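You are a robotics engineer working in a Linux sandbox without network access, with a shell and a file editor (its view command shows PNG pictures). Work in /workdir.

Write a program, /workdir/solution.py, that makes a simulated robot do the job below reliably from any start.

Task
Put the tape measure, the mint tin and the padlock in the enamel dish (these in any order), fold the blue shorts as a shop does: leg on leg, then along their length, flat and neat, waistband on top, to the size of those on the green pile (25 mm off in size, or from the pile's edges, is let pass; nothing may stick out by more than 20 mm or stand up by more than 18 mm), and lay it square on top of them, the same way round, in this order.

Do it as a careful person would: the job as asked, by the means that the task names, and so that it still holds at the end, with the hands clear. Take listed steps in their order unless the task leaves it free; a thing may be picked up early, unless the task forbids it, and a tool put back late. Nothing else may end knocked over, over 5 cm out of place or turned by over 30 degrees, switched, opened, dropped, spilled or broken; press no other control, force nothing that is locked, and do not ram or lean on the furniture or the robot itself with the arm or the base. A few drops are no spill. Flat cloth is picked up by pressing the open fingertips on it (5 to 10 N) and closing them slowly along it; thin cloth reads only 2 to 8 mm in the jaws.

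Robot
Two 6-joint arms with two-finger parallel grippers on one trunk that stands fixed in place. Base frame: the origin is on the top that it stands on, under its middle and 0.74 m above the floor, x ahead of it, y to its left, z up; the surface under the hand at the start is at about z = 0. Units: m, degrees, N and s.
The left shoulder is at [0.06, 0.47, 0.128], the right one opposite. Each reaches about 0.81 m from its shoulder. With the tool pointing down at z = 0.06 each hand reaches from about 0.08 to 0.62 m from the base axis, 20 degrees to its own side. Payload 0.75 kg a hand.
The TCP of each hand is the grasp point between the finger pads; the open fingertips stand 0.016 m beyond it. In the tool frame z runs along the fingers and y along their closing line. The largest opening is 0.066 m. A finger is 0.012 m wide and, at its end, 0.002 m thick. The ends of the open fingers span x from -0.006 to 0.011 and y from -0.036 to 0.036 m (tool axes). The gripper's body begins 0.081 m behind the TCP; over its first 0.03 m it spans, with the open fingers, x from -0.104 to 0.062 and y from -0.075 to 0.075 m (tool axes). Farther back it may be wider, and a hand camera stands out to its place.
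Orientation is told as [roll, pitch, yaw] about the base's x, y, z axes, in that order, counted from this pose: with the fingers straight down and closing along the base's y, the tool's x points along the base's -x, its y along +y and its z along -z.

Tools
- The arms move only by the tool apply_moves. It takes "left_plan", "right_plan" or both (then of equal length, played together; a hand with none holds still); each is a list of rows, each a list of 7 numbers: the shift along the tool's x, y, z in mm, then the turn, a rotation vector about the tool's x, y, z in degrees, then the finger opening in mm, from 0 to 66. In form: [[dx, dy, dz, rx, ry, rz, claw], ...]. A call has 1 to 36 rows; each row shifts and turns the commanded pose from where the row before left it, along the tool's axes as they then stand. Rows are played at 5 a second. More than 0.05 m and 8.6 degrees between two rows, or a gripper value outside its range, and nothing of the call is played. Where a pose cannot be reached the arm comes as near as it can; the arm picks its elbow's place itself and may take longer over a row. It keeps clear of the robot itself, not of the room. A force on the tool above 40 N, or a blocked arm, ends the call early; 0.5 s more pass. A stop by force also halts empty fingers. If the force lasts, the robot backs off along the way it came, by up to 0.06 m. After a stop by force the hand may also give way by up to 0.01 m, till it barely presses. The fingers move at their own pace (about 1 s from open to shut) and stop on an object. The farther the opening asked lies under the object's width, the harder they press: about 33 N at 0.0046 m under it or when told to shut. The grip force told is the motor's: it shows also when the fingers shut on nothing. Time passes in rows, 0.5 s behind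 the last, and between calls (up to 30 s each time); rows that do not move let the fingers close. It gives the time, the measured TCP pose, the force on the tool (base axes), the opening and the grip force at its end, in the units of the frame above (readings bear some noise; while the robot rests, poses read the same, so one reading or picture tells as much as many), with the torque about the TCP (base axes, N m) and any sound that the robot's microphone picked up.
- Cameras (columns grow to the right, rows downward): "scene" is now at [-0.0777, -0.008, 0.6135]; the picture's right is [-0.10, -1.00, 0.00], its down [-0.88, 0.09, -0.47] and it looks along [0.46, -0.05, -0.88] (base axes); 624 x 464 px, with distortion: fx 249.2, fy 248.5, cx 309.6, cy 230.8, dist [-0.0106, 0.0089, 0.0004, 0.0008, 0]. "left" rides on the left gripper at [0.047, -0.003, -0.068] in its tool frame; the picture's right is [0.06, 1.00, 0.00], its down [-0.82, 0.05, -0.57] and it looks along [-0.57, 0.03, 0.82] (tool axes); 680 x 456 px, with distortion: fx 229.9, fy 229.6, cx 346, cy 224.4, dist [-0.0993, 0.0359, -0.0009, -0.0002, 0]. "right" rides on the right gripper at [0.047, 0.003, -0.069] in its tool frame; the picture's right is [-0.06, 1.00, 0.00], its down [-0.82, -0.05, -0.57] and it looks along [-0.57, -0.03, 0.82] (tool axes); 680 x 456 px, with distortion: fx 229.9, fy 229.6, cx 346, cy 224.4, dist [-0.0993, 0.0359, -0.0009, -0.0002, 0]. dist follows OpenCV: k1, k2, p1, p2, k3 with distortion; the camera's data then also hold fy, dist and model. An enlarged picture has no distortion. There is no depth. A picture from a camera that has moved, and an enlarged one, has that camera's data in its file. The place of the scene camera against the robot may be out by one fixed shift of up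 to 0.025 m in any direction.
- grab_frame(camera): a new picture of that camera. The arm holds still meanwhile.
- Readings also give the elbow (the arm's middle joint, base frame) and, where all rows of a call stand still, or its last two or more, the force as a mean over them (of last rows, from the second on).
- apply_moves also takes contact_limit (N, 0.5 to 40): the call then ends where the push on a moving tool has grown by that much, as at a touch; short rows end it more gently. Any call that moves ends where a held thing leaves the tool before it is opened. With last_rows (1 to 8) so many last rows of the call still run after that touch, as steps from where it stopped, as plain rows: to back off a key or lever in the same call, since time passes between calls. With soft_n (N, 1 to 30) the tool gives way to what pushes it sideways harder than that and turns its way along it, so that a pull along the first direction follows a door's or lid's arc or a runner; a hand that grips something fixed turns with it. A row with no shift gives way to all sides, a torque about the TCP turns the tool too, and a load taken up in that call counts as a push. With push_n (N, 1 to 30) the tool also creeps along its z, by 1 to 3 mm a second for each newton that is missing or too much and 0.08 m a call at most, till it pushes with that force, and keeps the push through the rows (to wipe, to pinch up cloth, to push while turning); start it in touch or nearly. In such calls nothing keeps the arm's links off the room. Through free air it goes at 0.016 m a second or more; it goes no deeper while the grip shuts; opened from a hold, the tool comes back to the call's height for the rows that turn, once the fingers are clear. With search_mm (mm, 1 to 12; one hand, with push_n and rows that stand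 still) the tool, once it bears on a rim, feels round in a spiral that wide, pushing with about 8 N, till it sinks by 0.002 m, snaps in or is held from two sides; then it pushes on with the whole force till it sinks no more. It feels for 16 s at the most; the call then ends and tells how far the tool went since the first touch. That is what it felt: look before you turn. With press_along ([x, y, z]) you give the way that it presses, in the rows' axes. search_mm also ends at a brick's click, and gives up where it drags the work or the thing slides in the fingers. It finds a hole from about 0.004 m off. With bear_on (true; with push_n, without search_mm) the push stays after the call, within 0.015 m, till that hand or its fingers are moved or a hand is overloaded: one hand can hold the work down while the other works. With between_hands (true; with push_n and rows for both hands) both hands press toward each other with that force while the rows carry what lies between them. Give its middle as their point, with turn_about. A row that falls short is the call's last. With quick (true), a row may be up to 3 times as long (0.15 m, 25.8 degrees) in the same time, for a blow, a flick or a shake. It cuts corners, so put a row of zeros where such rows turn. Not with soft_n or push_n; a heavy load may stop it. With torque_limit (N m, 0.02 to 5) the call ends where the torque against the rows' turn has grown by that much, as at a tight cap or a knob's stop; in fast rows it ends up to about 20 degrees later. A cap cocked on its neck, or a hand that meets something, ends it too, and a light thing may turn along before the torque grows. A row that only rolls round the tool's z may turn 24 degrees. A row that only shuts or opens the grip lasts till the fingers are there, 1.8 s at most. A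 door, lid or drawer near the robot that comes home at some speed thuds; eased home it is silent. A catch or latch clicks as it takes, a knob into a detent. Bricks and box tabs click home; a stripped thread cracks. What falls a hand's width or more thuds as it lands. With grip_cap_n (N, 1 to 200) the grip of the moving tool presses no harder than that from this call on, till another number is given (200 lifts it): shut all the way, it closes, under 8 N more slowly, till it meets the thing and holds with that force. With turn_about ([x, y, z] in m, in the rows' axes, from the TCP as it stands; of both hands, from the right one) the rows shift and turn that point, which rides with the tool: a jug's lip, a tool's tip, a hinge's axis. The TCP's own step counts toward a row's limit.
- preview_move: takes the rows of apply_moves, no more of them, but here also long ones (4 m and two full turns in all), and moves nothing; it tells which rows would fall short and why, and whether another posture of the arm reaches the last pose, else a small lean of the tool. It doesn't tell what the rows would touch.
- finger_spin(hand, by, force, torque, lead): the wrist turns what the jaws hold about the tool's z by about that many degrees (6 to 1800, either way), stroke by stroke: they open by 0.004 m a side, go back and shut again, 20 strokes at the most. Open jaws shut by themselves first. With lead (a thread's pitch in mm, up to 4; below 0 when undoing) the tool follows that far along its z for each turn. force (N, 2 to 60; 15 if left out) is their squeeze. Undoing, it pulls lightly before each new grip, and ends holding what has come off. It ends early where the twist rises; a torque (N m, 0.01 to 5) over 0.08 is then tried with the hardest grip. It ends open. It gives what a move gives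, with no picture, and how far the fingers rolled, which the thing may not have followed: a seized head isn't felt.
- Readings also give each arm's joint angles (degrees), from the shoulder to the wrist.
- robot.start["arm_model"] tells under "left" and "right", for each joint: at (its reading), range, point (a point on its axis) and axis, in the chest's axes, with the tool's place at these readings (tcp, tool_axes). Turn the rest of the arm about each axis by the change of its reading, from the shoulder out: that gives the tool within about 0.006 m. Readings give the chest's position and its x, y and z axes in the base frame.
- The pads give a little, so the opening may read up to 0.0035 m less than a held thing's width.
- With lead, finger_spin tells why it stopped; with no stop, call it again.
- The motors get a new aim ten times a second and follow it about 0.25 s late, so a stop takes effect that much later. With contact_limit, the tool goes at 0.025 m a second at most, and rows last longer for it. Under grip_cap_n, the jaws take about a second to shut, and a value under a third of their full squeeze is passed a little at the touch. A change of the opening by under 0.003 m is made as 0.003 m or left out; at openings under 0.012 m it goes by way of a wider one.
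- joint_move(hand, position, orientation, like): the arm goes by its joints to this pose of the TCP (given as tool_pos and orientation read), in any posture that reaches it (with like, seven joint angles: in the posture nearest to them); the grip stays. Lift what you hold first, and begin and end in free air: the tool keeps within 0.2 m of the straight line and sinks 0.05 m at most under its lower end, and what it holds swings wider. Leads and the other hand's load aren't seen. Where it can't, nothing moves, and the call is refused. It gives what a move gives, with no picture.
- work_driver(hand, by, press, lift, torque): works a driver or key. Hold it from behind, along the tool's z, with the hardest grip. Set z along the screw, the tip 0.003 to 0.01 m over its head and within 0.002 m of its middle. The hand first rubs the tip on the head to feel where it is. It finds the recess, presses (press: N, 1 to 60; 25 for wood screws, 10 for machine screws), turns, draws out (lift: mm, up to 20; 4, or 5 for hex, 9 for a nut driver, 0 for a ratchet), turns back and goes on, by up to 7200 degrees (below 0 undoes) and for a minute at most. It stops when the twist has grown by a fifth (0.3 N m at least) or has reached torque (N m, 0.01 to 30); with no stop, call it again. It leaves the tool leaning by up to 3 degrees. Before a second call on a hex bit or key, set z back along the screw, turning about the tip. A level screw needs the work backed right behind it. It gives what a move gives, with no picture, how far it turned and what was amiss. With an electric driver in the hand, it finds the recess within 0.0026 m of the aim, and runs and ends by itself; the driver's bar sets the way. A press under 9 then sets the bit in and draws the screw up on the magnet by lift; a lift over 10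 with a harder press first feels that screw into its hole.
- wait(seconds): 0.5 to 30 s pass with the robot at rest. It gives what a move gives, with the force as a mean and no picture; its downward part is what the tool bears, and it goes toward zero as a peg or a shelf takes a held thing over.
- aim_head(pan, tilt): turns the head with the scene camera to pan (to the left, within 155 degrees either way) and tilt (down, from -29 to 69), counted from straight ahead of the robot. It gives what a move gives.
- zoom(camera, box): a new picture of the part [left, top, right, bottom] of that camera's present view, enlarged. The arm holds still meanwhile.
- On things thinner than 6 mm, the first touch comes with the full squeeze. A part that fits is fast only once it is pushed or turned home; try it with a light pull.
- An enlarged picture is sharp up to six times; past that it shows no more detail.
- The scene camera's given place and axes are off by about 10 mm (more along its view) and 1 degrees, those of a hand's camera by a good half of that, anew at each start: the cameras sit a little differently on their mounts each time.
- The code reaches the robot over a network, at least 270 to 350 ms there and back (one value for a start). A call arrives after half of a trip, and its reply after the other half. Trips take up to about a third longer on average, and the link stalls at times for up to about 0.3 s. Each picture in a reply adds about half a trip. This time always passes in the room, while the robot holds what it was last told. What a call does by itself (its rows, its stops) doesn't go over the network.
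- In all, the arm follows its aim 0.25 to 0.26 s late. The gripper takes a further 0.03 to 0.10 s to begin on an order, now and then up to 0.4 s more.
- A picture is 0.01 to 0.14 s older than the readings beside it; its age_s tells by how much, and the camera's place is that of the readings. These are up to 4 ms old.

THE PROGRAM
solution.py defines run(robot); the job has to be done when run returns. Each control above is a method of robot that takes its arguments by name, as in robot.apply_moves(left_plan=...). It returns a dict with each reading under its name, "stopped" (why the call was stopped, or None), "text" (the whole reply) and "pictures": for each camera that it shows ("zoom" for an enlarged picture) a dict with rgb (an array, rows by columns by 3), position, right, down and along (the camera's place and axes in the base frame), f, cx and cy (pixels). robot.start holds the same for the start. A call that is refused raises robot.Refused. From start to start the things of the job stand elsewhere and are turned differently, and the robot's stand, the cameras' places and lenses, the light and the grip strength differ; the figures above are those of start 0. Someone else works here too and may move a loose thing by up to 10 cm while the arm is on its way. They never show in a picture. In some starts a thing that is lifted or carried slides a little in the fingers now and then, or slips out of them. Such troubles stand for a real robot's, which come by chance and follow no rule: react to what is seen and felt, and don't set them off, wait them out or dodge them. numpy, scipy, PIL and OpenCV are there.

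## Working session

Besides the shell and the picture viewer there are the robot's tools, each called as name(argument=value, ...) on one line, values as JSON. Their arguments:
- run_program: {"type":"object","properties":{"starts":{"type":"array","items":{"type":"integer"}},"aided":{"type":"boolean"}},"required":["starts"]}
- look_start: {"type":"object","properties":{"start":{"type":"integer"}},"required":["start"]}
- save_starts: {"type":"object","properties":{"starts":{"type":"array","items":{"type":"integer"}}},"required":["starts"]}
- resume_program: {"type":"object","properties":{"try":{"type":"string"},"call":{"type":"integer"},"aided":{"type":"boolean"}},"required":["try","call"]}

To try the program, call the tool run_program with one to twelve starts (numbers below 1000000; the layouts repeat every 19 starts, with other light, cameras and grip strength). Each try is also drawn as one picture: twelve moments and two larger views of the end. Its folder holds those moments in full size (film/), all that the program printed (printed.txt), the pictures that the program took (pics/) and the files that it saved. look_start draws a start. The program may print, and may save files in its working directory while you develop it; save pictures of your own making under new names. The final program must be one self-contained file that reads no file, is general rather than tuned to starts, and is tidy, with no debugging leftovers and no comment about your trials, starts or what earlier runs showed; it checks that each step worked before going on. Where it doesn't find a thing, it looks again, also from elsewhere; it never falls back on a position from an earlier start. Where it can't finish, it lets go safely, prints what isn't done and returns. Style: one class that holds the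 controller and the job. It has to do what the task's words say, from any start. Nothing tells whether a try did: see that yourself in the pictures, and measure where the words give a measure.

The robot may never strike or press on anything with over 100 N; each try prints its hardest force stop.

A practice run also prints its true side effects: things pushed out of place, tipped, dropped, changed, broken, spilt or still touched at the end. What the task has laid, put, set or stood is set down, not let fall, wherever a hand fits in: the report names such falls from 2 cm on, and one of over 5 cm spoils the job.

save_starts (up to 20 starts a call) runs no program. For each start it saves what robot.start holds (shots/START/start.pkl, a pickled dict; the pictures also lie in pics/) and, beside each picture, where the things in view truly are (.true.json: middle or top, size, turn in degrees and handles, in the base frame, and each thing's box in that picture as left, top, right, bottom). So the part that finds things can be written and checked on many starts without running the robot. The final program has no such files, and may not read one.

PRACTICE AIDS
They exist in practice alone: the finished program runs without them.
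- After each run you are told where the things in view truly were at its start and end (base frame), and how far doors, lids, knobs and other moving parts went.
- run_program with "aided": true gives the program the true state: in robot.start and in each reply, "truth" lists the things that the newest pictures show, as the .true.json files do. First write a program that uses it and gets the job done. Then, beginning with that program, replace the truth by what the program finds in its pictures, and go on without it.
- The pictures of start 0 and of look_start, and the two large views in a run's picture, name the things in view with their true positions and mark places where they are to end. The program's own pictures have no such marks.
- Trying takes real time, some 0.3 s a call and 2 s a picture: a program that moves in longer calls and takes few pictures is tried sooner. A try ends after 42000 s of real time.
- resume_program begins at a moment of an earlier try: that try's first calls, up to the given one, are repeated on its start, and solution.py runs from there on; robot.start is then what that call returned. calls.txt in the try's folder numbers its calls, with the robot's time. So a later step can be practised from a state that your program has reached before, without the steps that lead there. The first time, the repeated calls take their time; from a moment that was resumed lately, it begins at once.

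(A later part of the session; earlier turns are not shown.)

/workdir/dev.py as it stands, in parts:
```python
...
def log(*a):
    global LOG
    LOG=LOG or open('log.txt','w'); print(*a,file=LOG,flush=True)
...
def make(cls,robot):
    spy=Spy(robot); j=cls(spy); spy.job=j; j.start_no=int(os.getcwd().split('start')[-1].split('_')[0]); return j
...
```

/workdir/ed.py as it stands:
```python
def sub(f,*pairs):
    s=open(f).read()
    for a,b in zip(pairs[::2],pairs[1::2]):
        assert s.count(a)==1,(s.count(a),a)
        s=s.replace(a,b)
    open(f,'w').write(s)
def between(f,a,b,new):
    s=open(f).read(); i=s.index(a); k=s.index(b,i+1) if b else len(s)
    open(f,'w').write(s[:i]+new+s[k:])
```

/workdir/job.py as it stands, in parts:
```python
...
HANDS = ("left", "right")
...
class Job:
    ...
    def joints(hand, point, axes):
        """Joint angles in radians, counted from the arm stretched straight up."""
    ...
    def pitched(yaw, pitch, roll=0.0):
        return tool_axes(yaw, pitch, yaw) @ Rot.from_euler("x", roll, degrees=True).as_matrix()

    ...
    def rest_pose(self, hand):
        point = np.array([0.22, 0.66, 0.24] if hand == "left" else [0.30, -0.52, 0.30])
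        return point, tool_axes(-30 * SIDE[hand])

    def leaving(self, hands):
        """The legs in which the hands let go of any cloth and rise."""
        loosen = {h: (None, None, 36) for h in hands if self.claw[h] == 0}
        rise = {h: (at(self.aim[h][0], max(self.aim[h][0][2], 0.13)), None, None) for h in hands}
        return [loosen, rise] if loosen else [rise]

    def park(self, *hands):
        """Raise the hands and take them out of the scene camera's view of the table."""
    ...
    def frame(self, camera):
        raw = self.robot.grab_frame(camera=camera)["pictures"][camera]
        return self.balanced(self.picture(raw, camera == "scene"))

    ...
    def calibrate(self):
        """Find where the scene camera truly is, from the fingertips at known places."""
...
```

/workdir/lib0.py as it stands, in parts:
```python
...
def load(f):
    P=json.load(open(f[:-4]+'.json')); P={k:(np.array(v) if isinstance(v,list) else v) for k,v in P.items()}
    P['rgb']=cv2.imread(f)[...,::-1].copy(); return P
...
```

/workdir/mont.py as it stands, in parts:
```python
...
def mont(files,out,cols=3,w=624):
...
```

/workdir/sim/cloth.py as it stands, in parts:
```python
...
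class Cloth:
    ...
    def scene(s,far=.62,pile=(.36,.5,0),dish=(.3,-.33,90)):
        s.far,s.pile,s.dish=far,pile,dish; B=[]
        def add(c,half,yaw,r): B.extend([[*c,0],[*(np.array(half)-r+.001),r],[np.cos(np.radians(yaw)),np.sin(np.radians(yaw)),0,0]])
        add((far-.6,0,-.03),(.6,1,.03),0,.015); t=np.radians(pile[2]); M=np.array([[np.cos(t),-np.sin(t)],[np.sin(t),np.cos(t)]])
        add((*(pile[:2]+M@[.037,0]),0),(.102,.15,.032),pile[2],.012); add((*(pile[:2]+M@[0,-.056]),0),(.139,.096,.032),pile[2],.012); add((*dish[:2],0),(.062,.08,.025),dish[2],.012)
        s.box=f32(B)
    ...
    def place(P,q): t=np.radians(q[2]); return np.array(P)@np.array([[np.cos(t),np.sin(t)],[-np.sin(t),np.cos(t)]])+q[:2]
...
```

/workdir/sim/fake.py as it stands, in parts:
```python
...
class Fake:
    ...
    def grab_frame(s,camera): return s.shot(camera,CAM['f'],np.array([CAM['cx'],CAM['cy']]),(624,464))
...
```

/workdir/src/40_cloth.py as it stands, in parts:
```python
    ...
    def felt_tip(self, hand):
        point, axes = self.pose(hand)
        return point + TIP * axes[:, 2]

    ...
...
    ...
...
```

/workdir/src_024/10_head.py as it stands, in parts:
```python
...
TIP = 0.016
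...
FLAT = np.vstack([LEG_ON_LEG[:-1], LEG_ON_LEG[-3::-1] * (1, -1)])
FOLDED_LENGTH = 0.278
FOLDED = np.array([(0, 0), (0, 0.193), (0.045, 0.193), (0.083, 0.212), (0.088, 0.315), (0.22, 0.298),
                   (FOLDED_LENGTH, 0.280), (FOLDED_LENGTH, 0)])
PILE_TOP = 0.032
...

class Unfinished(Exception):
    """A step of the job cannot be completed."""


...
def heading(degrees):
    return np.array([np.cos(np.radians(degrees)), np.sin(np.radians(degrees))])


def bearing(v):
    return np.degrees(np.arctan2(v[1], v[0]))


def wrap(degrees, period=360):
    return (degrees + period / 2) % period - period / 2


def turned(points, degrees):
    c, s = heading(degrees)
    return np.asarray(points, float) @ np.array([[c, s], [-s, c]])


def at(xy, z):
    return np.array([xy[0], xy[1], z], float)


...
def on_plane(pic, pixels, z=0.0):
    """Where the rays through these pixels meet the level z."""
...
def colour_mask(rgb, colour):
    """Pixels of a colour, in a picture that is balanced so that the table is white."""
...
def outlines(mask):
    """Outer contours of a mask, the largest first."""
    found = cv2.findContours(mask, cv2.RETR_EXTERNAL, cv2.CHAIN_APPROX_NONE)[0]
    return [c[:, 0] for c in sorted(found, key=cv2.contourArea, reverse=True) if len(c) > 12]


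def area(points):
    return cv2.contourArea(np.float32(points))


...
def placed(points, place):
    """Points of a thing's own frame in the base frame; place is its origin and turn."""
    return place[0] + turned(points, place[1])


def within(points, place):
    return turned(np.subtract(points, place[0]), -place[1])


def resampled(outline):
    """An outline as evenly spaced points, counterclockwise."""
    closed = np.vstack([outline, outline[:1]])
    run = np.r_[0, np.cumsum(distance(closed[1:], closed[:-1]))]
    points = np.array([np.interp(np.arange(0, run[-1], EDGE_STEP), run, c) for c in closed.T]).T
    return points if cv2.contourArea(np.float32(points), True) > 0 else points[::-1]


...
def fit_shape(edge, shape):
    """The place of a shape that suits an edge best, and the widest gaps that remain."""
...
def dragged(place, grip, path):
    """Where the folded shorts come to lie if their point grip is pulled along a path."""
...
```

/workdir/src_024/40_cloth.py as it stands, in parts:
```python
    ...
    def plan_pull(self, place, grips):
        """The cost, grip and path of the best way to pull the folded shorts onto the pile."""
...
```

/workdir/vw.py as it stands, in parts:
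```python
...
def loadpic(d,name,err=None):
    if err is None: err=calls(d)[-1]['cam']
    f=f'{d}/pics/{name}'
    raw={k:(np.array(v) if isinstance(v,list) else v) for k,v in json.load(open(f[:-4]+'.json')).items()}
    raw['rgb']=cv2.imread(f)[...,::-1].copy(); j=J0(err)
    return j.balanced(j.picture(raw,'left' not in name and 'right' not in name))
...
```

View /workdir/v/a.png

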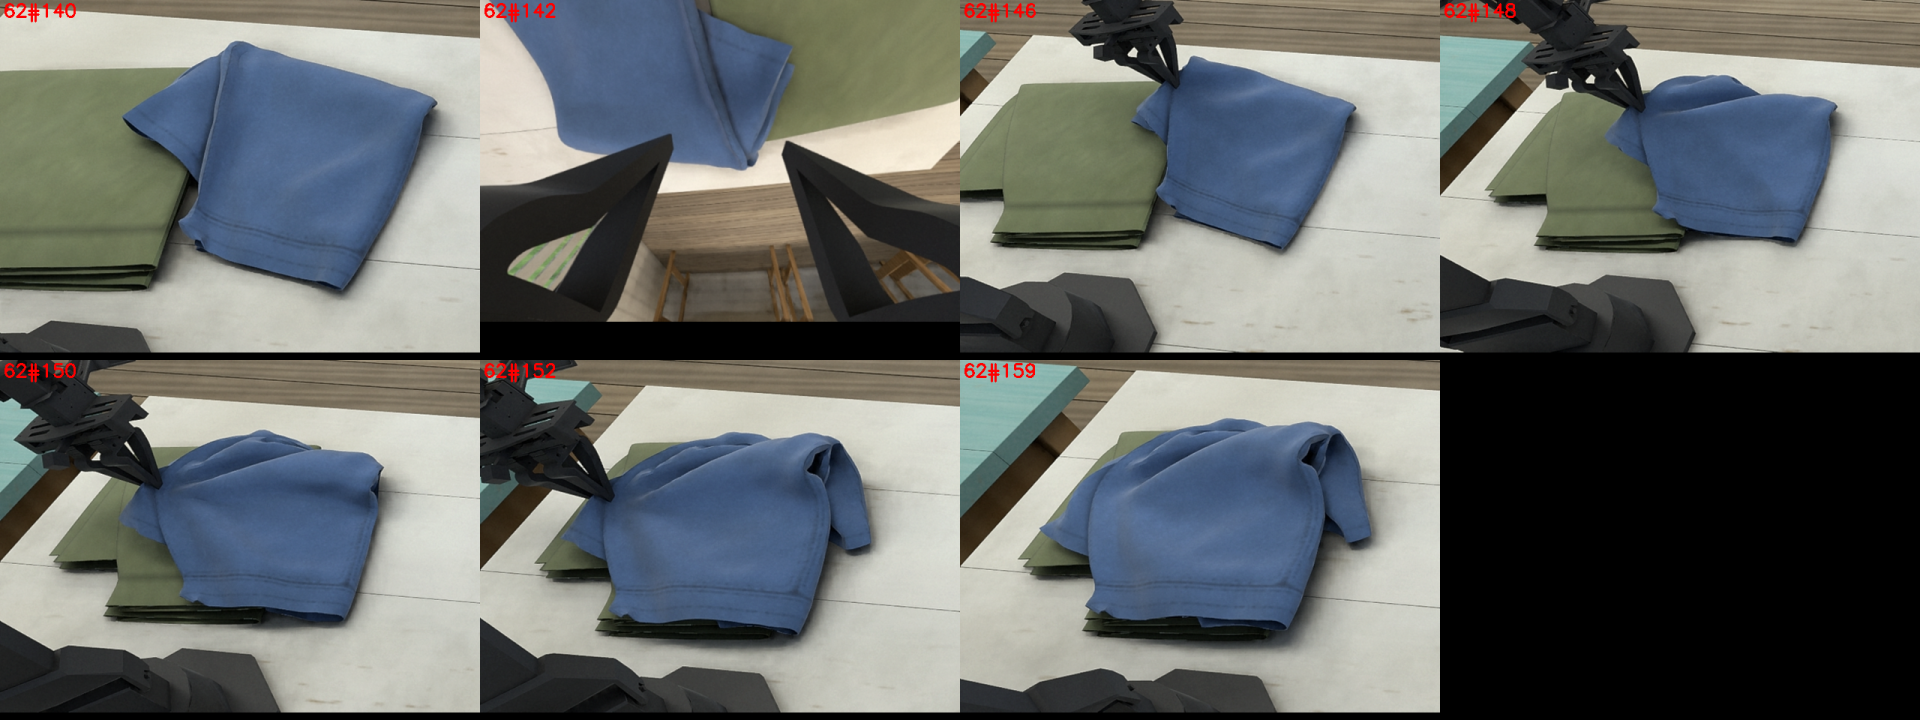

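```bash
cd /workdir
cp -r src src_024
python - <<'E'
from ed import *
f='src/40_cloth.py'
between(f,"    def find_pile(self):","    @staticmethod\n    def stitching",'''    def find_pile(self, loaded=False):
        """The place of the pile, from the far and near rims of its silhouette."""
        top = PILE_TOP + (0.018 if loaded else -0.003)
        for look in range(2):
            pic = self.look((0.37, 0.44, 0), 0.25, 0.39) if look == 0 else self.frame("scene")
            mask = colour_mask(pic["rgb"], "olive") | colour_mask(pic["rgb"], "blue") * loaded
            shapes = outlines(cv2.morphologyEx(mask, cv2.MORPH_CLOSE, np.ones((7, 7))))
            if shapes and area(on_plane(pic, shapes[0])) > 0.6 * area(FOLDED):
                break
        else:
            raise Unfinished("the green pile was not found")
        ways = heading(np.arange(0, 360, 10))
        reach = np.minimum(*[(on_plane(pic, shapes[0], z) @ ways).max(0) for z in (0.004, top)])
        (origin, yaw), _ = fit_shape(resampled(on_plane(pic, shapes[0], top / 2)), FOLDED)
        fit = least_squares(lambda p: (placed(FOLDED, (p[:2], p[2])) @ ways).max(0) - reach, [*origin, yaw],
                            loss="soft_l1", f_scale=0.003, x_scale=[0.01, 0.01, 3])
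        self.pile = fit.x[:2], fit.x[2]

''')
between(f,"    def plan_pull(","    def plan_landing",'''    def push_pile(self, goal):
        """Slide the pile toward a place, with both fingertips against the side of its lowest pair."""
        side = np.sign(within(placed(PILE_MIDDLE, goal), self.pile)[1] - PILE_MIDDLE[1])
        spots = np.linspace(*(PILE_RIGHT if side > 0 else PILE_LEFT))
        spot = min(spots, key=lambda p: abs(pushed(self.pile, p, placed(p, goal)) - goal[1]))
        start, end = placed(spot, self.pile), placed(spot, goal)

        def behind(point, gap, z):
            way = pushed(self.pile, spot, point) + 90 * side
            axes = self.pitched(way + 180, -22)
            return {"left": (at(point - gap * heading(way), z) - TIP * axes[:, 2], axes, 66)}

        self.move(*self.leaving(["left"]), behind(start, 0.035, 0.12), behind(start, 0.03, 0.006) | {"speed": 0.12})
        self.move(*[behind(point, 0.004, 0.009) | {"speed": 0.09} for point in np.linspace(start, end, 4)])
        self.move(behind(end, 0.035, 0.03) | {"speed": 0.1})
        self.park("left")

''')
h='src/10_head.py'
between(h,"def dragged(","class Job",'''def pushed(place, spot, goal):
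    """The turn of the pile once a spot of it has been pushed straight to a goal."""
    arm, step = spot - PILE_MIDDLE, goal - placed(spot, place)
    trail = (arm @ arm + PILE_SPREAD ** 2) / np.linalg.norm(arm)
    lag = np.radians(wrap(bearing(step) - bearing(arm) - place[1]))
    return place[1] + np.degrees(lag - 2 * np.arctan(np.tan(lag / 2) * np.exp(-np.linalg.norm(step) / trail)))


''')
between(h,"PULLS =","# Where the hands end",'''# The pile's middle, how far from there its weight rests, and the stretches of its sides that can be pushed.
PILE_MIDDLE, PILE_SPREAD = np.array([0.139, 0.158]), 0.16
PILE_RIGHT, PILE_LEFT = [(0.045, 0), (0.233, 0)], [(0.06, 0.317), (0.233, 0.317)]
''')
E
sh build.sh
cat > lab9.py <<'E'
import sys; sys.path.insert(0,'/workdir')
from dev import *
class Dev(Job):
    def tr(s):
        r=s.robot.grab_frame(camera='scene'); log('TRUE',[(t['centre'],t['yaw']-90) for t in r['truth'] if 'green' in t['name']],'tip',s.felt_tip('left'),s.yaw('left'))
    def move(s,*l,**k):
        r=super().move(*l,**k)
        if len(l)==4: s.tr()
        return r
    def lab(s):
        s.calibrate(); s.find_pile(); home=s.pile; c=placed(PILE_MIDDLE,home); s.tr(); log('seen',c,home[1])
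        y,yaw=(.58,0) if c[1]<.53 else (c[1]-.13,-10)
        for goal in(((c[0],y)-turned(PILE_MIDDLE,yaw),yaw),home,home):
            log('GOAL',placed(PILE_MIDDLE,goal),goal[1])
            s.push_pile(goal); s.find_pile(); log('seen',placed(PILE_MIDDLE,s.pile),s.pile[1])
def run(robot):
    try: make(Dev,robot).lab()
    except Exception: log(traceback.format_exc()); print(traceback.format_exc()[-300:])
E
cp lab9.py solution.py
```

```text
Traceback (most recent call last):
  File "<stdin>", line 41, in <module>
  File "/workdir/ed.py", line 8, in between
    s=open(f).read(); i=s.index(a); k=s.index(b,i+1) if b else len(s)
                                      ~~~~~~~^^^^^^^
ValueError: substring not found
```

run_program(starts=[0,4,5,7,10,18], aided=true)

```text
start 0: the program ran to its end; ended at 26 s after 22 calls; force stops 0; side effects: none; picture: runs/025_start0/film.png
truly, at the start (base frame, m): tape measure middle [0.599, -0.27, 0.01], turned 73.0 degrees; pocket dish top [0.31, -0.36, 0.004], turned 90.0 degrees; mint tin middle [0.535, -0.19, 0.009], turned -136.0 degrees; padlock middle [0.454, -0.405, 0.008], turned -123.0 degrees; blue shorts middle [0.348, 0.095, 0.029], its own corners (two of the hem, then the upper outer ends) [[0.425, 0.04, 0.008], [0.425, 0.157, 0.001], [0.272, 0.11, 0.002], [0.384, 0.003, 0.005]], the middle of its top edge [0.278, 0.004, 0.002], 20% lying open; folded green shorts middle [0.416, 0.495, 0.024], turned 107.0 degrees; folded green shorts middle [0.422, 0.498, 0.008], turned 105.0 degrees; enamel dish middle [0.31, -0.36, 0.013], turned 90.0 degrees
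truly, at the end (base frame, m): tape measure middle [0.599, -0.27, 0.01], turned 73.0 degrees; pocket dish top [0.31, -0.36, 0.004], turned 90.0 degrees; mint tin middle [0.535, -0.19, 0.009], turned -136.0 degrees; padlock middle [0.454, -0.405, 0.008], turned -123.0 degrees; blue shorts middle [0.348, 0.095, 0.029], its own corners (two of the hem, then the upper outer ends) [[0.425, 0.04, 0.008], [0.425, 0.157, 0.001], [0.272, 0.11, 0.002], [0.384, 0.003, 0.005]], the middle of its top edge [0.278, 0.004, 0.002], 20% lying open; enamel dish middle [0.31, -0.36, 0.013], turned 90.0 degrees; folded green shorts middle [0.416, 0.495, 0.024], turned 107.0 degrees; folded green shorts middle [0.422, 0.498, 0.008], turned 105.0 degrees; clay flower pot middle [-0.11, 0.62, 0.05], turned 90.0 degrees
robot).lab()
         ~~~~~~~~~~~~~~~~~~~^^
  File "solution.py", line 11, in lab
    s.calibrate(); s.find_pile(); home=s.pile; c=placed(PILE_MIDDLE,home); s.tr(); log('seen',c,home[1])
                                                        ^^^^^^^^^^^
NameError: name 'PILE_MIDDLE' is not defined

start 4: the program ran to its end; ended at 25 s after 19 calls; force stops 0; side effects: none; picture: runs/025_start4/film.png
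truly, at the start (base frame, m): tape measure middle [0.58, -0.204, 0.01], turned -61.0 degrees; pocket dish top [0.31, -0.31, 0.004], turned 90.0 degrees; mint tin middle [0.331, -0.151, 0.009], turned -139.0 degrees; padlock middle [0.42, -0.421, 0.008], turned 83.0 degrees; blue shorts middle [0.412, 0.06, 0.029], its own corners (two of the hem, then the upper outer ends) [[0.494, 0.012, 0.008], [0.483, 0.129, 0.001], [0.335, 0.066, 0.002], [0.457, -0.028, 0.005]], the middle of its top edge [0.351, -0.038, 0.002], 20% lying open; folded green shorts middle [0.396, 0.553, 0.024], turned 77.0 degrees; folded green shorts middle [0.399, 0.554, 0.008], turned 75.0 degrees; enamel dish middle [0.31, -0.31, 0.013], turned 90.0 degrees
truly, at the end (base frame, m): tape measure middle [0.58, -0.204, 0.01], turned -61.0 degrees; pocket dish top [0.31, -0.31, 0.004], turned 90.0 degrees; mint tin middle [0.331, -0.151, 0.009], turned -139.0 degrees; padlock middle [0.42, -0.421, 0.008], turned 83.0 degrees; blue shorts middle [0.412, 0.06, 0.029], its own corners (two of the hem, then the upper outer ends) [[0.494, 0.012, 0.008], [0.483, 0.129, 0.001], [0.335, 0.066, 0.002], [0.457, -0.028, 0.005]], the middle of its top edge [0.351, -0.038, 0.002], 20% lying open; folded green shorts middle [0.396, 0.553, 0.024], turned 77.0 degrees; folded green shorts middle [0.399, 0.554, 0.008], turned 75.0 degrees; enamel dish middle [0.31, -0.31, 0.013], turned 90.0 degrees
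robot).lab()
         ~~~~~~~~~~~~~~~~~~~^^
  File "solution.py", line 11, in lab
    s.calibrate(); s.find_pile(); home=s.pile; c=placed(PILE_MIDDLE,home); s.tr(); log('seen',c,home[1])
                                                        ^^^^^^^^^^^
NameError: name 'PILE_MIDDLE' is not defined

start 5: the program ran to its end; ended at 26 s after 19 calls; force stops 0; side effects: none; picture: runs/025_start5/film.png
truly, at the start (base frame, m): tape measure middle [0.393, -0.428, 0.01], turned -7.0 degrees; pocket dish top [0.26, -0.31, 0.004], turned 90.0 degrees; mint tin middle [0.418, -0.257, 0.009], turned 69.0 degrees; padlock middle [0.484, -0.143, 0.008], turned 164.0 degrees; blue shorts middle [0.337, 0.089, 0.029], its own corners (two of the hem, then the upper outer ends) [[0.418, 0.038, 0.008], [0.41, 0.155, 0.001], [0.26, 0.098, 0.002], [0.379, -0.001, 0.005]], the middle of its top edge [0.273, -0.007, 0.002], 20% lying open; enamel dish middle [0.26, -0.31, 0.013], turned 90.0 degrees; folded green shorts middle [0.335, 0.604, 0.024], turned 98.0 degrees; folded green shorts middle [0.34, 0.613, 0.008], turned 95.0 degrees
truly, at the end (base frame, m): tape measure middle [0.393, -0.428, 0.01], turned -7.0 degrees; pocket dish top [0.26, -0.31, 0.004], turned 90.0 degrees; mint tin middle [0.418, -0.257, 0.009], turned 69.0 degrees; padlock middle [0.484, -0.143, 0.008], turned 164.0 degrees; blue shorts middle [0.337, 0.089, 0.029], its own corners (two of the hem, then the upper outer ends) [[0.418, 0.038, 0.008], [0.41, 0.155, 0.001], [0.26, 0.098, 0.002], [0.379, -0.001, 0.005]], the middle of its top edge [0.273, -0.007, 0.002], 20% lying open; folded green shorts middle [0.335, 0.604, 0.024], turned 98.0 degrees; folded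 green shorts middle [0.34, 0.613, 0.008], turned 95.0 degrees; enamel dish middle [0.26, -0.31, 0.013], turned 90.0 degrees
robot).lab()
         ~~~~~~~~~~~~~~~~~~~^^
  File "solution.py", line 11, in lab
    s.calibrate(); s.find_pile(); home=s.pile; c=placed(PILE_MIDDLE,home); s.tr(); log('seen',c,home[1])
                                                        ^^^^^^^^^^^
NameError: name 'PILE_MIDDLE' is not defined

start 7: the program ran to its end; ended at 26 s after 19 calls; force stops 0; side effects: none; picture: runs/025_start7/film.png
truly, at the start (base frame, m): tape measure middle [0.567, -0.36, 0.01], turned -29.0 degrees; pocket dish top [0.38, -0.334, 0.004], turned -29.0 degrees; mint tin middle [0.529, -0.228, 0.009], turned 160.0 degrees; padlock middle [0.607, -0.278, 0.008], turned -13.0 degrees; blue shorts middle [0.337, 0.067, 0.029], its own corners (two of the hem, then the upper outer ends) [[0.395, -0.009, 0.008], [0.429, 0.102, 0.001], [0.269, 0.102, 0.002], [0.344, -0.032, 0.005]], the middle of its top edge [0.243, 0.0, 0.002], 20% lying open; folded green shorts middle [0.347, 0.385, 0.024], turned 97.0 degrees; folded green shorts middle [0.352, 0.394, 0.008], turned 94.0 degrees; enamel dish middle [0.38, -0.334, 0.013], turned -29.0 degrees
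truly, at the end (base frame, m): tape measure middle [0.567, -0.36, 0.01], turned -29.0 degrees; pocket dish top [0.38, -0.334, 0.004], turned -29.0 degrees; mint tin middle [0.529, -0.228, 0.009], turned 160.0 degrees; padlock middle [0.607, -0.278, 0.008], turned -13.0 degrees; blue shorts middle [0.337, 0.067, 0.029], its own corners (two of the hem, then the upper outer ends) [[0.395, -0.009, 0.008], [0.429, 0.102, 0.001], [0.269, 0.102, 0.002], [0.344, -0.032, 0.005]], the middle of its top edge [0.243, 0.0, 0.002], 20% lying open; enamel dish middle [0.38, -0.334, 0.013], turned -29.0 degrees; folded green shorts middle [0.347, 0.385, 0.024], turned 97.0 degrees; folded green shorts middle [0.352, 0.394, 0.008], turned 94.0 degrees
robot).lab()
         ~~~~~~~~~~~~~~~~~~~^^
  File "solution.py", line 11, in lab
    s.calibrate(); s.find_pile(); home=s.pile; c=placed(PILE_MIDDLE,home); s.tr(); log('seen',c,home[1])
                                                        ^^^^^^^^^^^
NameError: name 'PILE_MIDDLE' is not defined

start 10: the program ran to its end; ended at 25 s after 19 calls; force stops 0; side effects: none; picture: runs/025_start10/film.png
truly, at the start (base frame, m): tape measure middle [0.528, -0.382, 0.01], turned 67.0 degrees; pocket dish top [0.392, -0.389, 0.004], turned 81.0 degrees; mint tin middle [0.421, -0.15, 0.009], turned -42.0 degrees; padlock middle [0.548, -0.252, 0.008], turned 18.0 degrees; blue shorts middle [0.404, 0.053, 0.029], its own corners (two of the hem, then the upper outer ends) [[0.456, -0.026, 0.008], [0.499, 0.083, 0.001], [0.339, 0.094, 0.002], [0.405, -0.046, 0.005]], the middle of its top edge [0.306, -0.007, 0.002], 20% lying open; enamel dish middle [0.392, -0.389, 0.013], turned 81.0 degrees
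truly, at the end (base frame, m): tape measure middle [0.528, -0.382, 0.01], turned 67.0 degrees; pocket dish top [0.392, -0.389, 0.004], turned 81.0 degrees; mint tin middle [0.421, -0.15, 0.009], turned -42.0 degrees; padlock middle [0.548, -0.252, 0.008], turned 18.0 degrees; blue shorts middle [0.404, 0.053, 0.029], its own corners (two of the hem, then the upper outer ends) [[0.456, -0.026, 0.008], [0.499, 0.083, 0.001], [0.339, 0.094, 0.002], [0.405, -0.046, 0.005]], the middle of its top edge [0.306, -0.007, 0.002], 20% lying open; enamel dish middle [0.392, -0.389, 0.013], turned 81.0 degrees; folded green shorts middle [0.362, 0.445, 0.024], turned 70.0 degrees; folded green shorts middle [0.361, 0.442, 0.008], turned 68.0 degrees
robot).lab()
         ~~~~~~~~~~~~~~~~~~~^^
  File "solution.py", line 11, in lab
    s.calibrate(); s.find_pile(); home=s.pile; c=placed(PILE_MIDDLE,home); s.tr(); log('seen',c,home[1])
                                                        ^^^^^^^^^^^
NameError: name 'PILE_MIDDLE' is not defined

start 18: the program ran to its end; ended at 25 s after 19 calls; force stops 0; side effects: none; picture: runs/025_start18/film.png
truly, at the start (base frame, m): tape measure middle [0.589, -0.346, 0.01], turned 68.0 degrees; pocket dish top [0.31, -0.36, 0.004], turned 90.0 degrees; mint tin middle [0.475, -0.236, 0.009], turned 104.0 degrees; padlock middle [0.589, -0.203, 0.008], turned 75.0 degrees; blue shorts middle [0.289, 0.009, 0.029], its own corners (two of the hem, then the upper outer ends) [[0.356, -0.059, 0.008], [0.376, 0.057, 0.001], [0.217, 0.036, 0.002], [0.309, -0.088, 0.005]], the middle of its top edge [0.204, -0.07, 0.002], 20% lying open; folded green shorts middle [0.328, 0.453, 0.024], turned 103.0 degrees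; enamel dish middle [0.31, -0.36, 0.013], turned 90.0 degrees; folded green shorts middle [0.33, 0.459, 0.008], turned 100.0 degrees
truly, at the end (base frame, m): tape measure middle [0.589, -0.346, 0.01], turned 68.0 degrees; pocket dish top [0.31, -0.36, 0.004], turned 90.0 degrees; mint tin middle [0.475, -0.236, 0.009], turned 104.0 degrees; padlock middle [0.589, -0.203, 0.008], turned 75.0 degrees; blue shorts middle [0.289, 0.009, 0.029], its own corners (two of the hem, then the upper outer ends) [[0.356, -0.059, 0.008], [0.376, 0.057, 0.001], [0.217, 0.036, 0.002], [0.309, -0.088, 0.005]], the middle of its top edge [0.204, -0.07, 0.002], 20% lying open; folded green shorts middle [0.328, 0.453, 0.024], turned 103.0 degrees; folded green shorts middle [0.33, 0.459, 0.008], turned 100.0 degrees; enamel dish middle [0.31, -0.36, 0.013], turned 90.0 degrees
robot).lab()
         ~~~~~~~~~~~~~~~~~~~^^
  File "solution.py", line 11, in lab
    s.calibrate(); s.find_pile(); home=s.pile; c=placed(PILE_MIDDLE,home); s.tr(); log('seen',c,home[1])
                                                        ^^^^^^^^^^^
NameError: name 'PILE_MIDDLE' is not defined
```

```bash
cd /workdir; for d in runs/025*; do echo $d; grep -E "TRUE|GOAL|seen|Error|push_pile l.*[a-z]{4} " $d/log.txt | sed -E 's/ +/ /g' | cut -c1-150; done; grep push_pile runs/025_start5/log.txt
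```

```text
runs/025_start0
 s.calibrate(); s.find_pile(); home=s.pile; c=placed(PILE_MIDDLE,home); s.tr(); log('seen',c,home[1])
NameError: name 'PILE_MIDDLE' is not defined
runs/025_start10
 s.calibrate(); s.find_pile(); home=s.pile; c=placed(PILE_MIDDLE,home); s.tr(); log('seen',c,home[1])
NameError: name 'PILE_MIDDLE' is not defined
runs/025_start18
 s.calibrate(); s.find_pile(); home=s.pile; c=placed(PILE_MIDDLE,home); s.tr(); log('seen',c,home[1])
NameError: name 'PILE_MIDDLE' is not defined
runs/025_start4
 s.calibrate(); s.find_pile(); home=s.pile; c=placed(PILE_MIDDLE,home); s.tr(); log('seen',c,home[1])
NameError: name 'PILE_MIDDLE' is not defined
runs/025_start5
 s.calibrate(); s.find_pile(); home=s.pile; c=placed(PILE_MIDDLE,home); s.tr(); log('seen',c,home[1])
NameError: name 'PILE_MIDDLE' is not defined
runs/025_start7
 s.calibrate(); s.find_pile(); home=s.pile; c=placed(PILE_MIDDLE,home); s.tr(); log('seen',c,home[1])
NameError: name 'PILE_MIDDLE' is not defined
```

```bash
cd /workdir && python - <<'E'
from ed import *
h='src/10_head.py'
s=open(h).read(); print(s[s.index('FOLDED_LENGTH ='):s.index('class Unfinished')]); print('def pushed' in s,'def dragged' in s, repr(s[-200:])); print(open('src/20_ctrl.py').read()[:80])
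E
OMP_NUM_THREADS=1 python - <<'E'
from vw import *
from mont import mont
ims=[]
for d in sorted(glob.glob('runs/025*')):
    f=sorted(glob.glob(d+'/pics/*scene.png'))[-1].split('/')[-1]; im=top(loadpic(d,f),-.05,.75,-.3,1.1,.002); cv2.putText(im,d[-7:],(4,40),0,.8,(0,0,255),2); ims.append(im)
mont(ims,'v/a.png',2,700)
E
```

```text
FOLDED_LENGTH = 0.278
FOLDED = np.array([(0, 0), (0, 0.193), (0.045, 0.193), (0.083, 0.212), (0.088, 0.315), (0.22, 0.298),
                   (FOLDED_LENGTH, 0.280), (FOLDED_LENGTH, 0)])
PILE_TOP = 0.032
# The corners of the folded shorts, the bearing from each into the cloth, and how far one may get ahead of the next.
CORNERS, INTO_CORNERS, LEAD = FOLDED[[0, 1, 6, 7]], np.array([45, -45, -130, 135]), 0.14
EDGE_STEP = 0.004
FOLD_AT = 0.270
# How much of an edge the fingers take, and how far the hand follows while they close.
BITE, CLOSING_SHIFT = 0.020, 0.013
RUN_UP = 0.025
PULLS = np.array([(0.19, 0.25), (0.22, 0.25), (0.25, 0.245)])
DRAG_CENTRE = np.array([0.138, 0.11])
# Where the hands end when they lay the shorts out.
NEAR, SPREAD_LANE = 0.135, 0.04
# The pull that stretches them, how fast each newton of it parts the hands, and the widest hold.
TENSION, CREEP, WIDEST = 7, 0.0056, 0.56
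COMB = lambda edge: [(edge - 0.05, 0.04), (edge - 0.16, 0.10), (0.32, 0.18)]

# Where to pinch, the hand's turn, its opening, and the side of the fingers on which the cloth lies (0 for both).
Grip = namedtuple("Grip", "point yaw opening side", defaults=[54, 0])



False True ' point) - bearing(arm) - yaw))\n        yaw += np.degrees(lag - 2 * np.arctan(np.tan(lag / 2) * np.exp(-distance(goal, point) / trail)))\n        point = goal\n    return point - turned(grip, yaw), yaw\n\n'

class Job:
    """The controller of both arms and the job that it does."""

   
```

View /workdir/v/a.png

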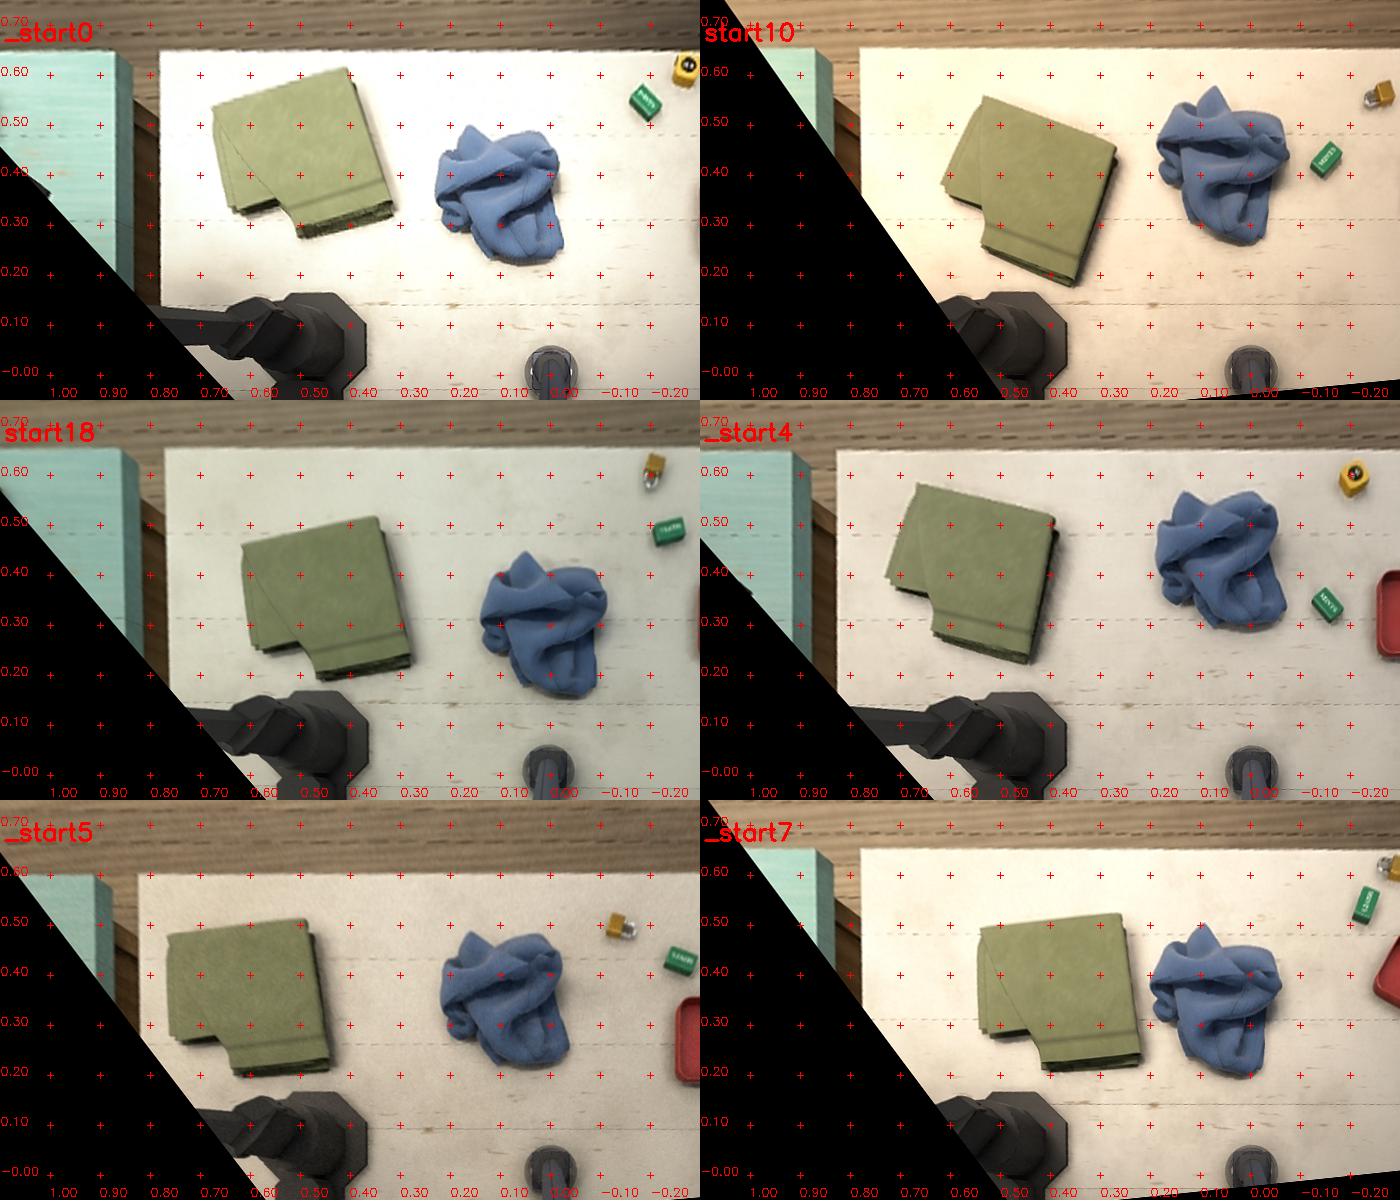

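```bash
cd /workdir && python - <<'E'
from ed import *
h='src/10_head.py'
between(h,"def dragged(",None,'''def pushed(place, spot, goal):
    """The turn of the pile once a spot of it has been pushed straight to a goal."""
    arm, step = spot - PILE_MIDDLE, goal - placed(spot, place)
    trail = (arm @ arm + PILE_SPREAD ** 2) / np.linalg.norm(arm)
    lag = np.radians(wrap(bearing(step) - bearing(arm) - place[1]))
    return place[1] + np.degrees(lag - 2 * np.arctan(np.tan(lag / 2) * np.exp(-np.linalg.norm(step) / trail)))

''')
between(h,"PULLS =","# Where the hands end",'''# The pile's middle, how far from there its weight rests, and the stretches of its sides that can be pushed.
PILE_MIDDLE, PILE_SPREAD = np.array([0.139, 0.158]), 0.16
PILE_RIGHT, PILE_LEFT = [(0.045, 0), (0.233, 0)], [(0.06, 0.317), (0.233, 0.317)]
''')
E
sh build.sh; sed -i 's/(((c\[0\],y)/(((max(c[0],.36),y)/' lab9.py; cp lab9.py solution.py
OMP_NUM_THREADS=1 python - <<'E'
from job import *
import json
class D(Job):
    def __init__(s): s.aim={h:s.rest_pose(h) for h in HANDS}; s.claw={h:0 for h in HANDS}
    def play(s,paths,**k):
        J=np.degrees([s.joints('left',p,a) for p,a,c in paths['left']]); print('   ',J.min(0).round(),J.max(0).round()); s.aim['left']=paths['left'][-1][:2]
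    def park(s,*h): s.aim['left']=s.rest_pose('left')
d=D(); P=lambda x,y,a:((x,y)-turned(PILE_MIDDLE,a),a)
for a,b in((P(.335,.604,8),P(.35,.34,-10)),(P(.35,.34,-10),P(.335,.604,8))):
    d.pile=a; d.push_pile(b)
import pickle,glob
print([ (j['range']) for j in pickle.load(open(glob.glob('shots/*/start.pkl')[0],'rb'))['arm_model']['left']['joints']])
E
```

```text
    [ 50. -10.  61. -14.  80. -40.] [58. 45. 98.  0. 98. 80.]
    [ 17.  27.  76. -22.  63. -51.] [ 56.  43. 102. -15.  78. -37.]
    [ 19.  27.  97. -21.  66. -50.] [ 21.  27. 100. -20.  69. -49.]
    [-55. -18.  56.  -0.  81.  35.] [ 50.  48. 110.  16.  98.  80.]
    [-53.  27.  71.  16.  62.  42.] [-16.  46. 102.  23.  79.  53.]
    [-20.  27.  98.  21.  65.  51.] [-18.  27. 100.  22.  68.  52.]Traceback (most recent call last):
  File "<stdin>", line 12, in <module>
KeyError: 'joints'
```

run_program(starts=[0,4,5,7,10,18], aided=true)

```text
start 0: the program ran to its end; ended at 70 s after 44 calls; force stops 0; side effects: none; picture: runs/026_start0/film.png
truly, at the start (base frame, m): tape measure middle [0.599, -0.27, 0.01], turned 73.0 degrees; pocket dish top [0.31, -0.36, 0.004], turned 90.0 degrees; mint tin middle [0.535, -0.19, 0.009], turned -136.0 degrees; padlock middle [0.454, -0.405, 0.008], turned -123.0 degrees; blue shorts middle [0.348, 0.095, 0.029], its own corners (two of the hem, then the upper outer ends) [[0.425, 0.04, 0.008], [0.425, 0.157, 0.001], [0.272, 0.11, 0.002], [0.384, 0.003, 0.005]], the middle of its top edge [0.278, 0.004, 0.002], 20% lying open; folded green shorts middle [0.416, 0.495, 0.024], turned 107.0 degrees; folded green shorts middle [0.422, 0.498, 0.008], turned 105.0 degrees; enamel dish middle [0.31, -0.36, 0.013], turned 90.0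 degrees
truly, at the end (base frame, m): tape measure middle [0.599, -0.27, 0.01], turned 73.0 degrees; pocket dish top [0.31, -0.36, 0.004], turned 90.0 degrees; mint tin middle [0.535, -0.19, 0.009], turned -136.0 degrees; padlock middle [0.454, -0.405, 0.008], turned -123.0 degrees; blue shorts middle [0.348, 0.095, 0.029], its own corners (two of the hem, then the upper outer ends) [[0.425, 0.04, 0.008], [0.425, 0.157, 0.001], [0.272, 0.11, 0.002], [0.384, 0.003, 0.005]], the middle of its top edge [0.278, 0.004, 0.002], 20% lying open; enamel dish middle [0.31, -0.36, 0.013], turned 90.0 degrees; folded green shorts middle [0.404, 0.497, 0.024], turned 116.0 degrees; folded green shorts middle [0.418, 0.489, 0.008], turned 114.0 degrees; clay flower pot middle [-0.11, 0.62, 0.05], turned 90.0 degrees

start 4: the program ran to its end; ended at 67 s after 41 calls; force stops 0; side effects: none; picture: runs/026_start4/film.png
truly, at the start (base frame, m): tape measure middle [0.58, -0.204, 0.01], turned -61.0 degrees; pocket dish top [0.31, -0.31, 0.004], turned 90.0 degrees; mint tin middle [0.331, -0.151, 0.009], turned -139.0 degrees; padlock middle [0.42, -0.421, 0.008], turned 83.0 degrees; blue shorts middle [0.412, 0.06, 0.029], its own corners (two of the hem, then the upper outer ends) [[0.494, 0.012, 0.008], [0.483, 0.129, 0.001], [0.335, 0.066, 0.002], [0.457, -0.028, 0.005]], the middle of its top edge [0.351, -0.038, 0.002], 20% lying open; folded green shorts middle [0.396, 0.553, 0.024], turned 77.0 degrees; folded green shorts middle [0.399, 0.554, 0.008], turned 75.0 degrees; enamel dish middle [0.31, -0.31, 0.013], turned 90.0 degrees
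truly, at the end (base frame, m): tape measure middle [0.58, -0.204, 0.01], turned -61.0 degrees; pocket dish top [0.31, -0.31, 0.004], turned 90.0 degrees; mint tin middle [0.331, -0.151, 0.009], turned -139.0 degrees; padlock middle [0.42, -0.421, 0.008], turned 83.0 degrees; blue shorts middle [0.412, 0.06, 0.029], its own corners (two of the hem, then the upper outer ends) [[0.494, 0.012, 0.008], [0.483, 0.129, 0.001], [0.335, 0.066, 0.002], [0.457, -0.028, 0.005]], the middle of its top edge [0.351, -0.038, 0.002], 20% lying open; folded green shorts middle [0.39, 0.553, 0.024], turned 76.0 degrees; folded green shorts middle [0.391, 0.551, 0.008], turned 74.0 degrees; enamel dish middle [0.31, -0.31, 0.013], turned 90.0 degrees

start 5: the program ran to its end; ended at 68 s after 41 calls; force stops 0; side effects: none; picture: runs/026_start5/film.png
truly, at the start (base frame, m): tape measure middle [0.393, -0.428, 0.01], turned -7.0 degrees; pocket dish top [0.26, -0.31, 0.004], turned 90.0 degrees; mint tin middle [0.418, -0.257, 0.009], turned 69.0 degrees; padlock middle [0.484, -0.143, 0.008], turned 164.0 degrees; blue shorts middle [0.337, 0.089, 0.029], its own corners (two of the hem, then the upper outer ends) [[0.418, 0.038, 0.008], [0.41, 0.155, 0.001], [0.26, 0.098, 0.002], [0.379, -0.001, 0.005]], the middle of its top edge [0.273, -0.007, 0.002], 20% lying open; enamel dish middle [0.26, -0.31, 0.013], turned 90.0 degrees; folded green shorts middle [0.335, 0.604, 0.024], turned 98.0 degrees; folded green shorts middle [0.34, 0.613, 0.008], turned 95.0 degrees
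truly, at the end (base frame, m): tape measure middle [0.393, -0.428, 0.01], turned -7.0 degrees; pocket dish top [0.26, -0.31, 0.004], turned 90.0 degrees; mint tin middle [0.418, -0.257, 0.009], turned 69.0 degrees; padlock middle [0.484, -0.143, 0.008], turned 164.0 degrees; blue shorts middle [0.337, 0.089, 0.029], its own corners (two of the hem, then the upper outer ends) [[0.417, 0.038, 0.008], [0.41, 0.155, 0.001], [0.26, 0.098, 0.002], [0.379, -0.001, 0.005]], the middle of its top edge [0.273, -0.007, 0.002], 20% lying open; folded green shorts middle [0.336, 0.6, 0.024], turned 97.0 degrees; folded green shorts middle [0.339, 0.604, 0.008], turned 95.0 degrees; enamel dish middle [0.26, -0.31, 0.013], turned 90.0 degrees

start 7: the program ran to its end; ended at 70 s after 41 calls; force stops 0; side effects: none; picture: runs/026_start7/film.png
truly, at the start (base frame, m): tape measure middle [0.567, -0.36, 0.01], turned -29.0 degrees; pocket dish top [0.38, -0.334, 0.004], turned -29.0 degrees; mint tin middle [0.529, -0.228, 0.009], turned 160.0 degrees; padlock middle [0.607, -0.278, 0.008], turned -13.0 degrees; blue shorts middle [0.337, 0.067, 0.029], its own corners (two of the hem, then the upper outer ends) [[0.395, -0.009, 0.008], [0.429, 0.102, 0.001], [0.269, 0.102, 0.002], [0.344, -0.032, 0.005]], the middle of its top edge [0.243, 0.0, 0.002], 20% lying open; folded green shorts middle [0.347, 0.385, 0.024], turned 97.0 degrees; folded green shorts middle [0.352, 0.394, 0.008], turned 94.0 degrees; enamel dish middle [0.38, -0.334, 0.013], turned -29.0 degrees
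truly, at the end (base frame, m): tape measure middle [0.567, -0.36, 0.01], turned -29.0 degrees; pocket dish top [0.38, -0.334, 0.004], turned -29.0 degrees; mint tin middle [0.529, -0.228, 0.009], turned 160.0 degrees; padlock middle [0.607, -0.278, 0.008], turned -13.0 degrees; blue shorts middle [0.337, 0.068, 0.027], its own corners (two of the hem, then the upper outer ends) [[0.395, -0.009, 0.008], [0.429, 0.104, 0.001], [0.269, 0.102, 0.002], [0.344, -0.032, 0.005]], the middle of its top edge [0.243, 0.0, 0.002], 20% lying open; enamel dish middle [0.38, -0.334, 0.013], turned -29.0 degrees; folded green shorts middle [0.352, 0.397, 0.024], turned 100.0 degrees; folded green shorts middle [0.355, 0.399, 0.008], turned 98.0 degrees

start 10: the program ran to its end; ended at 69 s after 41 calls; force stops 0; side effects: none; picture: runs/026_start10/film.png
truly, at the start (base frame, m): tape measure middle [0.528, -0.382, 0.01], turned 67.0 degrees; pocket dish top [0.392, -0.389, 0.004], turned 81.0 degrees; mint tin middle [0.421, -0.15, 0.009], turned -42.0 degrees; padlock middle [0.548, -0.252, 0.008], turned 18.0 degrees; blue shorts middle [0.404, 0.053, 0.029], its own corners (two of the hem, then the upper outer ends) [[0.456, -0.026, 0.008], [0.499, 0.083, 0.001], [0.339, 0.094, 0.002], [0.405, -0.046, 0.005]], the middle of its top edge [0.306, -0.007, 0.002], 20% lying open; enamel dish middle [0.392, -0.389, 0.013], turned 81.0 degrees
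truly, at the end (base frame, m): tape measure middle [0.528, -0.382, 0.01], turned 67.0 degrees; pocket dish top [0.392, -0.389, 0.004], turned 81.0 degrees; mint tin middle [0.421, -0.15, 0.009], turned -42.0 degrees; padlock middle [0.548, -0.252, 0.008], turned 18.0 degrees; blue shorts middle [0.404, 0.053, 0.029], its own corners (two of the hem, then the upper outer ends) [[0.456, -0.026, 0.008], [0.499, 0.083, 0.001], [0.339, 0.094, 0.002], [0.405, -0.046, 0.005]], the middle of its top edge [0.306, -0.007, 0.002], 20% lying open; folded green shorts middle [0.344, 0.448, 0.024], turned 73.0 degrees; enamel dish middle [0.392, -0.389, 0.013], turned 81.0 degrees; folded green shorts middle [0.344, 0.445, 0.008], turned 70.0 degrees

start 18: the program ran to its end; ended at 67 s after 41 calls; force stops 0; side effects: none; picture: runs/026_start18/film.png
truly, at the start (base frame, m): tape measure middle [0.589, -0.346, 0.01], turned 68.0 degrees; pocket dish top [0.31, -0.36, 0.004], turned 90.0 degrees; mint tin middle [0.475, -0.236, 0.009], turned 104.0 degrees; padlock middle [0.589, -0.203, 0.008], turned 75.0 degrees; blue shorts middle [0.289, 0.009, 0.029], its own corners (two of the hem, then the upper outer ends) [[0.356, -0.059, 0.008], [0.376, 0.057, 0.001], [0.217, 0.036, 0.002], [0.309, -0.088, 0.005]], the middle of its top edge [0.204, -0.07, 0.002], 20% lying open; folded green shorts middle [0.328, 0.453, 0.024], turned 103.0 degrees; enamel dish middle [0.31, -0.36, 0.013], turned 90.0 degrees; folded green shorts middle [0.33, 0.459, 0.008], turned 100.0 degrees
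truly, at the end (base frame, m): tape measure middle [0.589, -0.346, 0.01], turned 68.0 degrees; pocket dish top [0.31, -0.36, 0.004], turned 90.0 degrees; mint tin middle [0.475, -0.236, 0.009], turned 104.0 degrees; padlock middle [0.589, -0.203, 0.008], turned 75.0 degrees; blue shorts middle [0.289, 0.009, 0.029], its own corners (two of the hem, then the upper outer ends) [[0.356, -0.059, 0.008], [0.376, 0.057, 0.001], [0.217, 0.036, 0.002], [0.309, -0.088, 0.005]], the middle of its top edge [0.204, -0.07, 0.002], 20% lying open; folded green shorts middle [0.327, 0.457, 0.024], turned 101.0 degrees; enamel dish middle [0.31, -0.36, 0.013], turned 90.0 degrees; folded green shorts middle [0.328, 0.458, 0.008], turned 100.0 degrees
```

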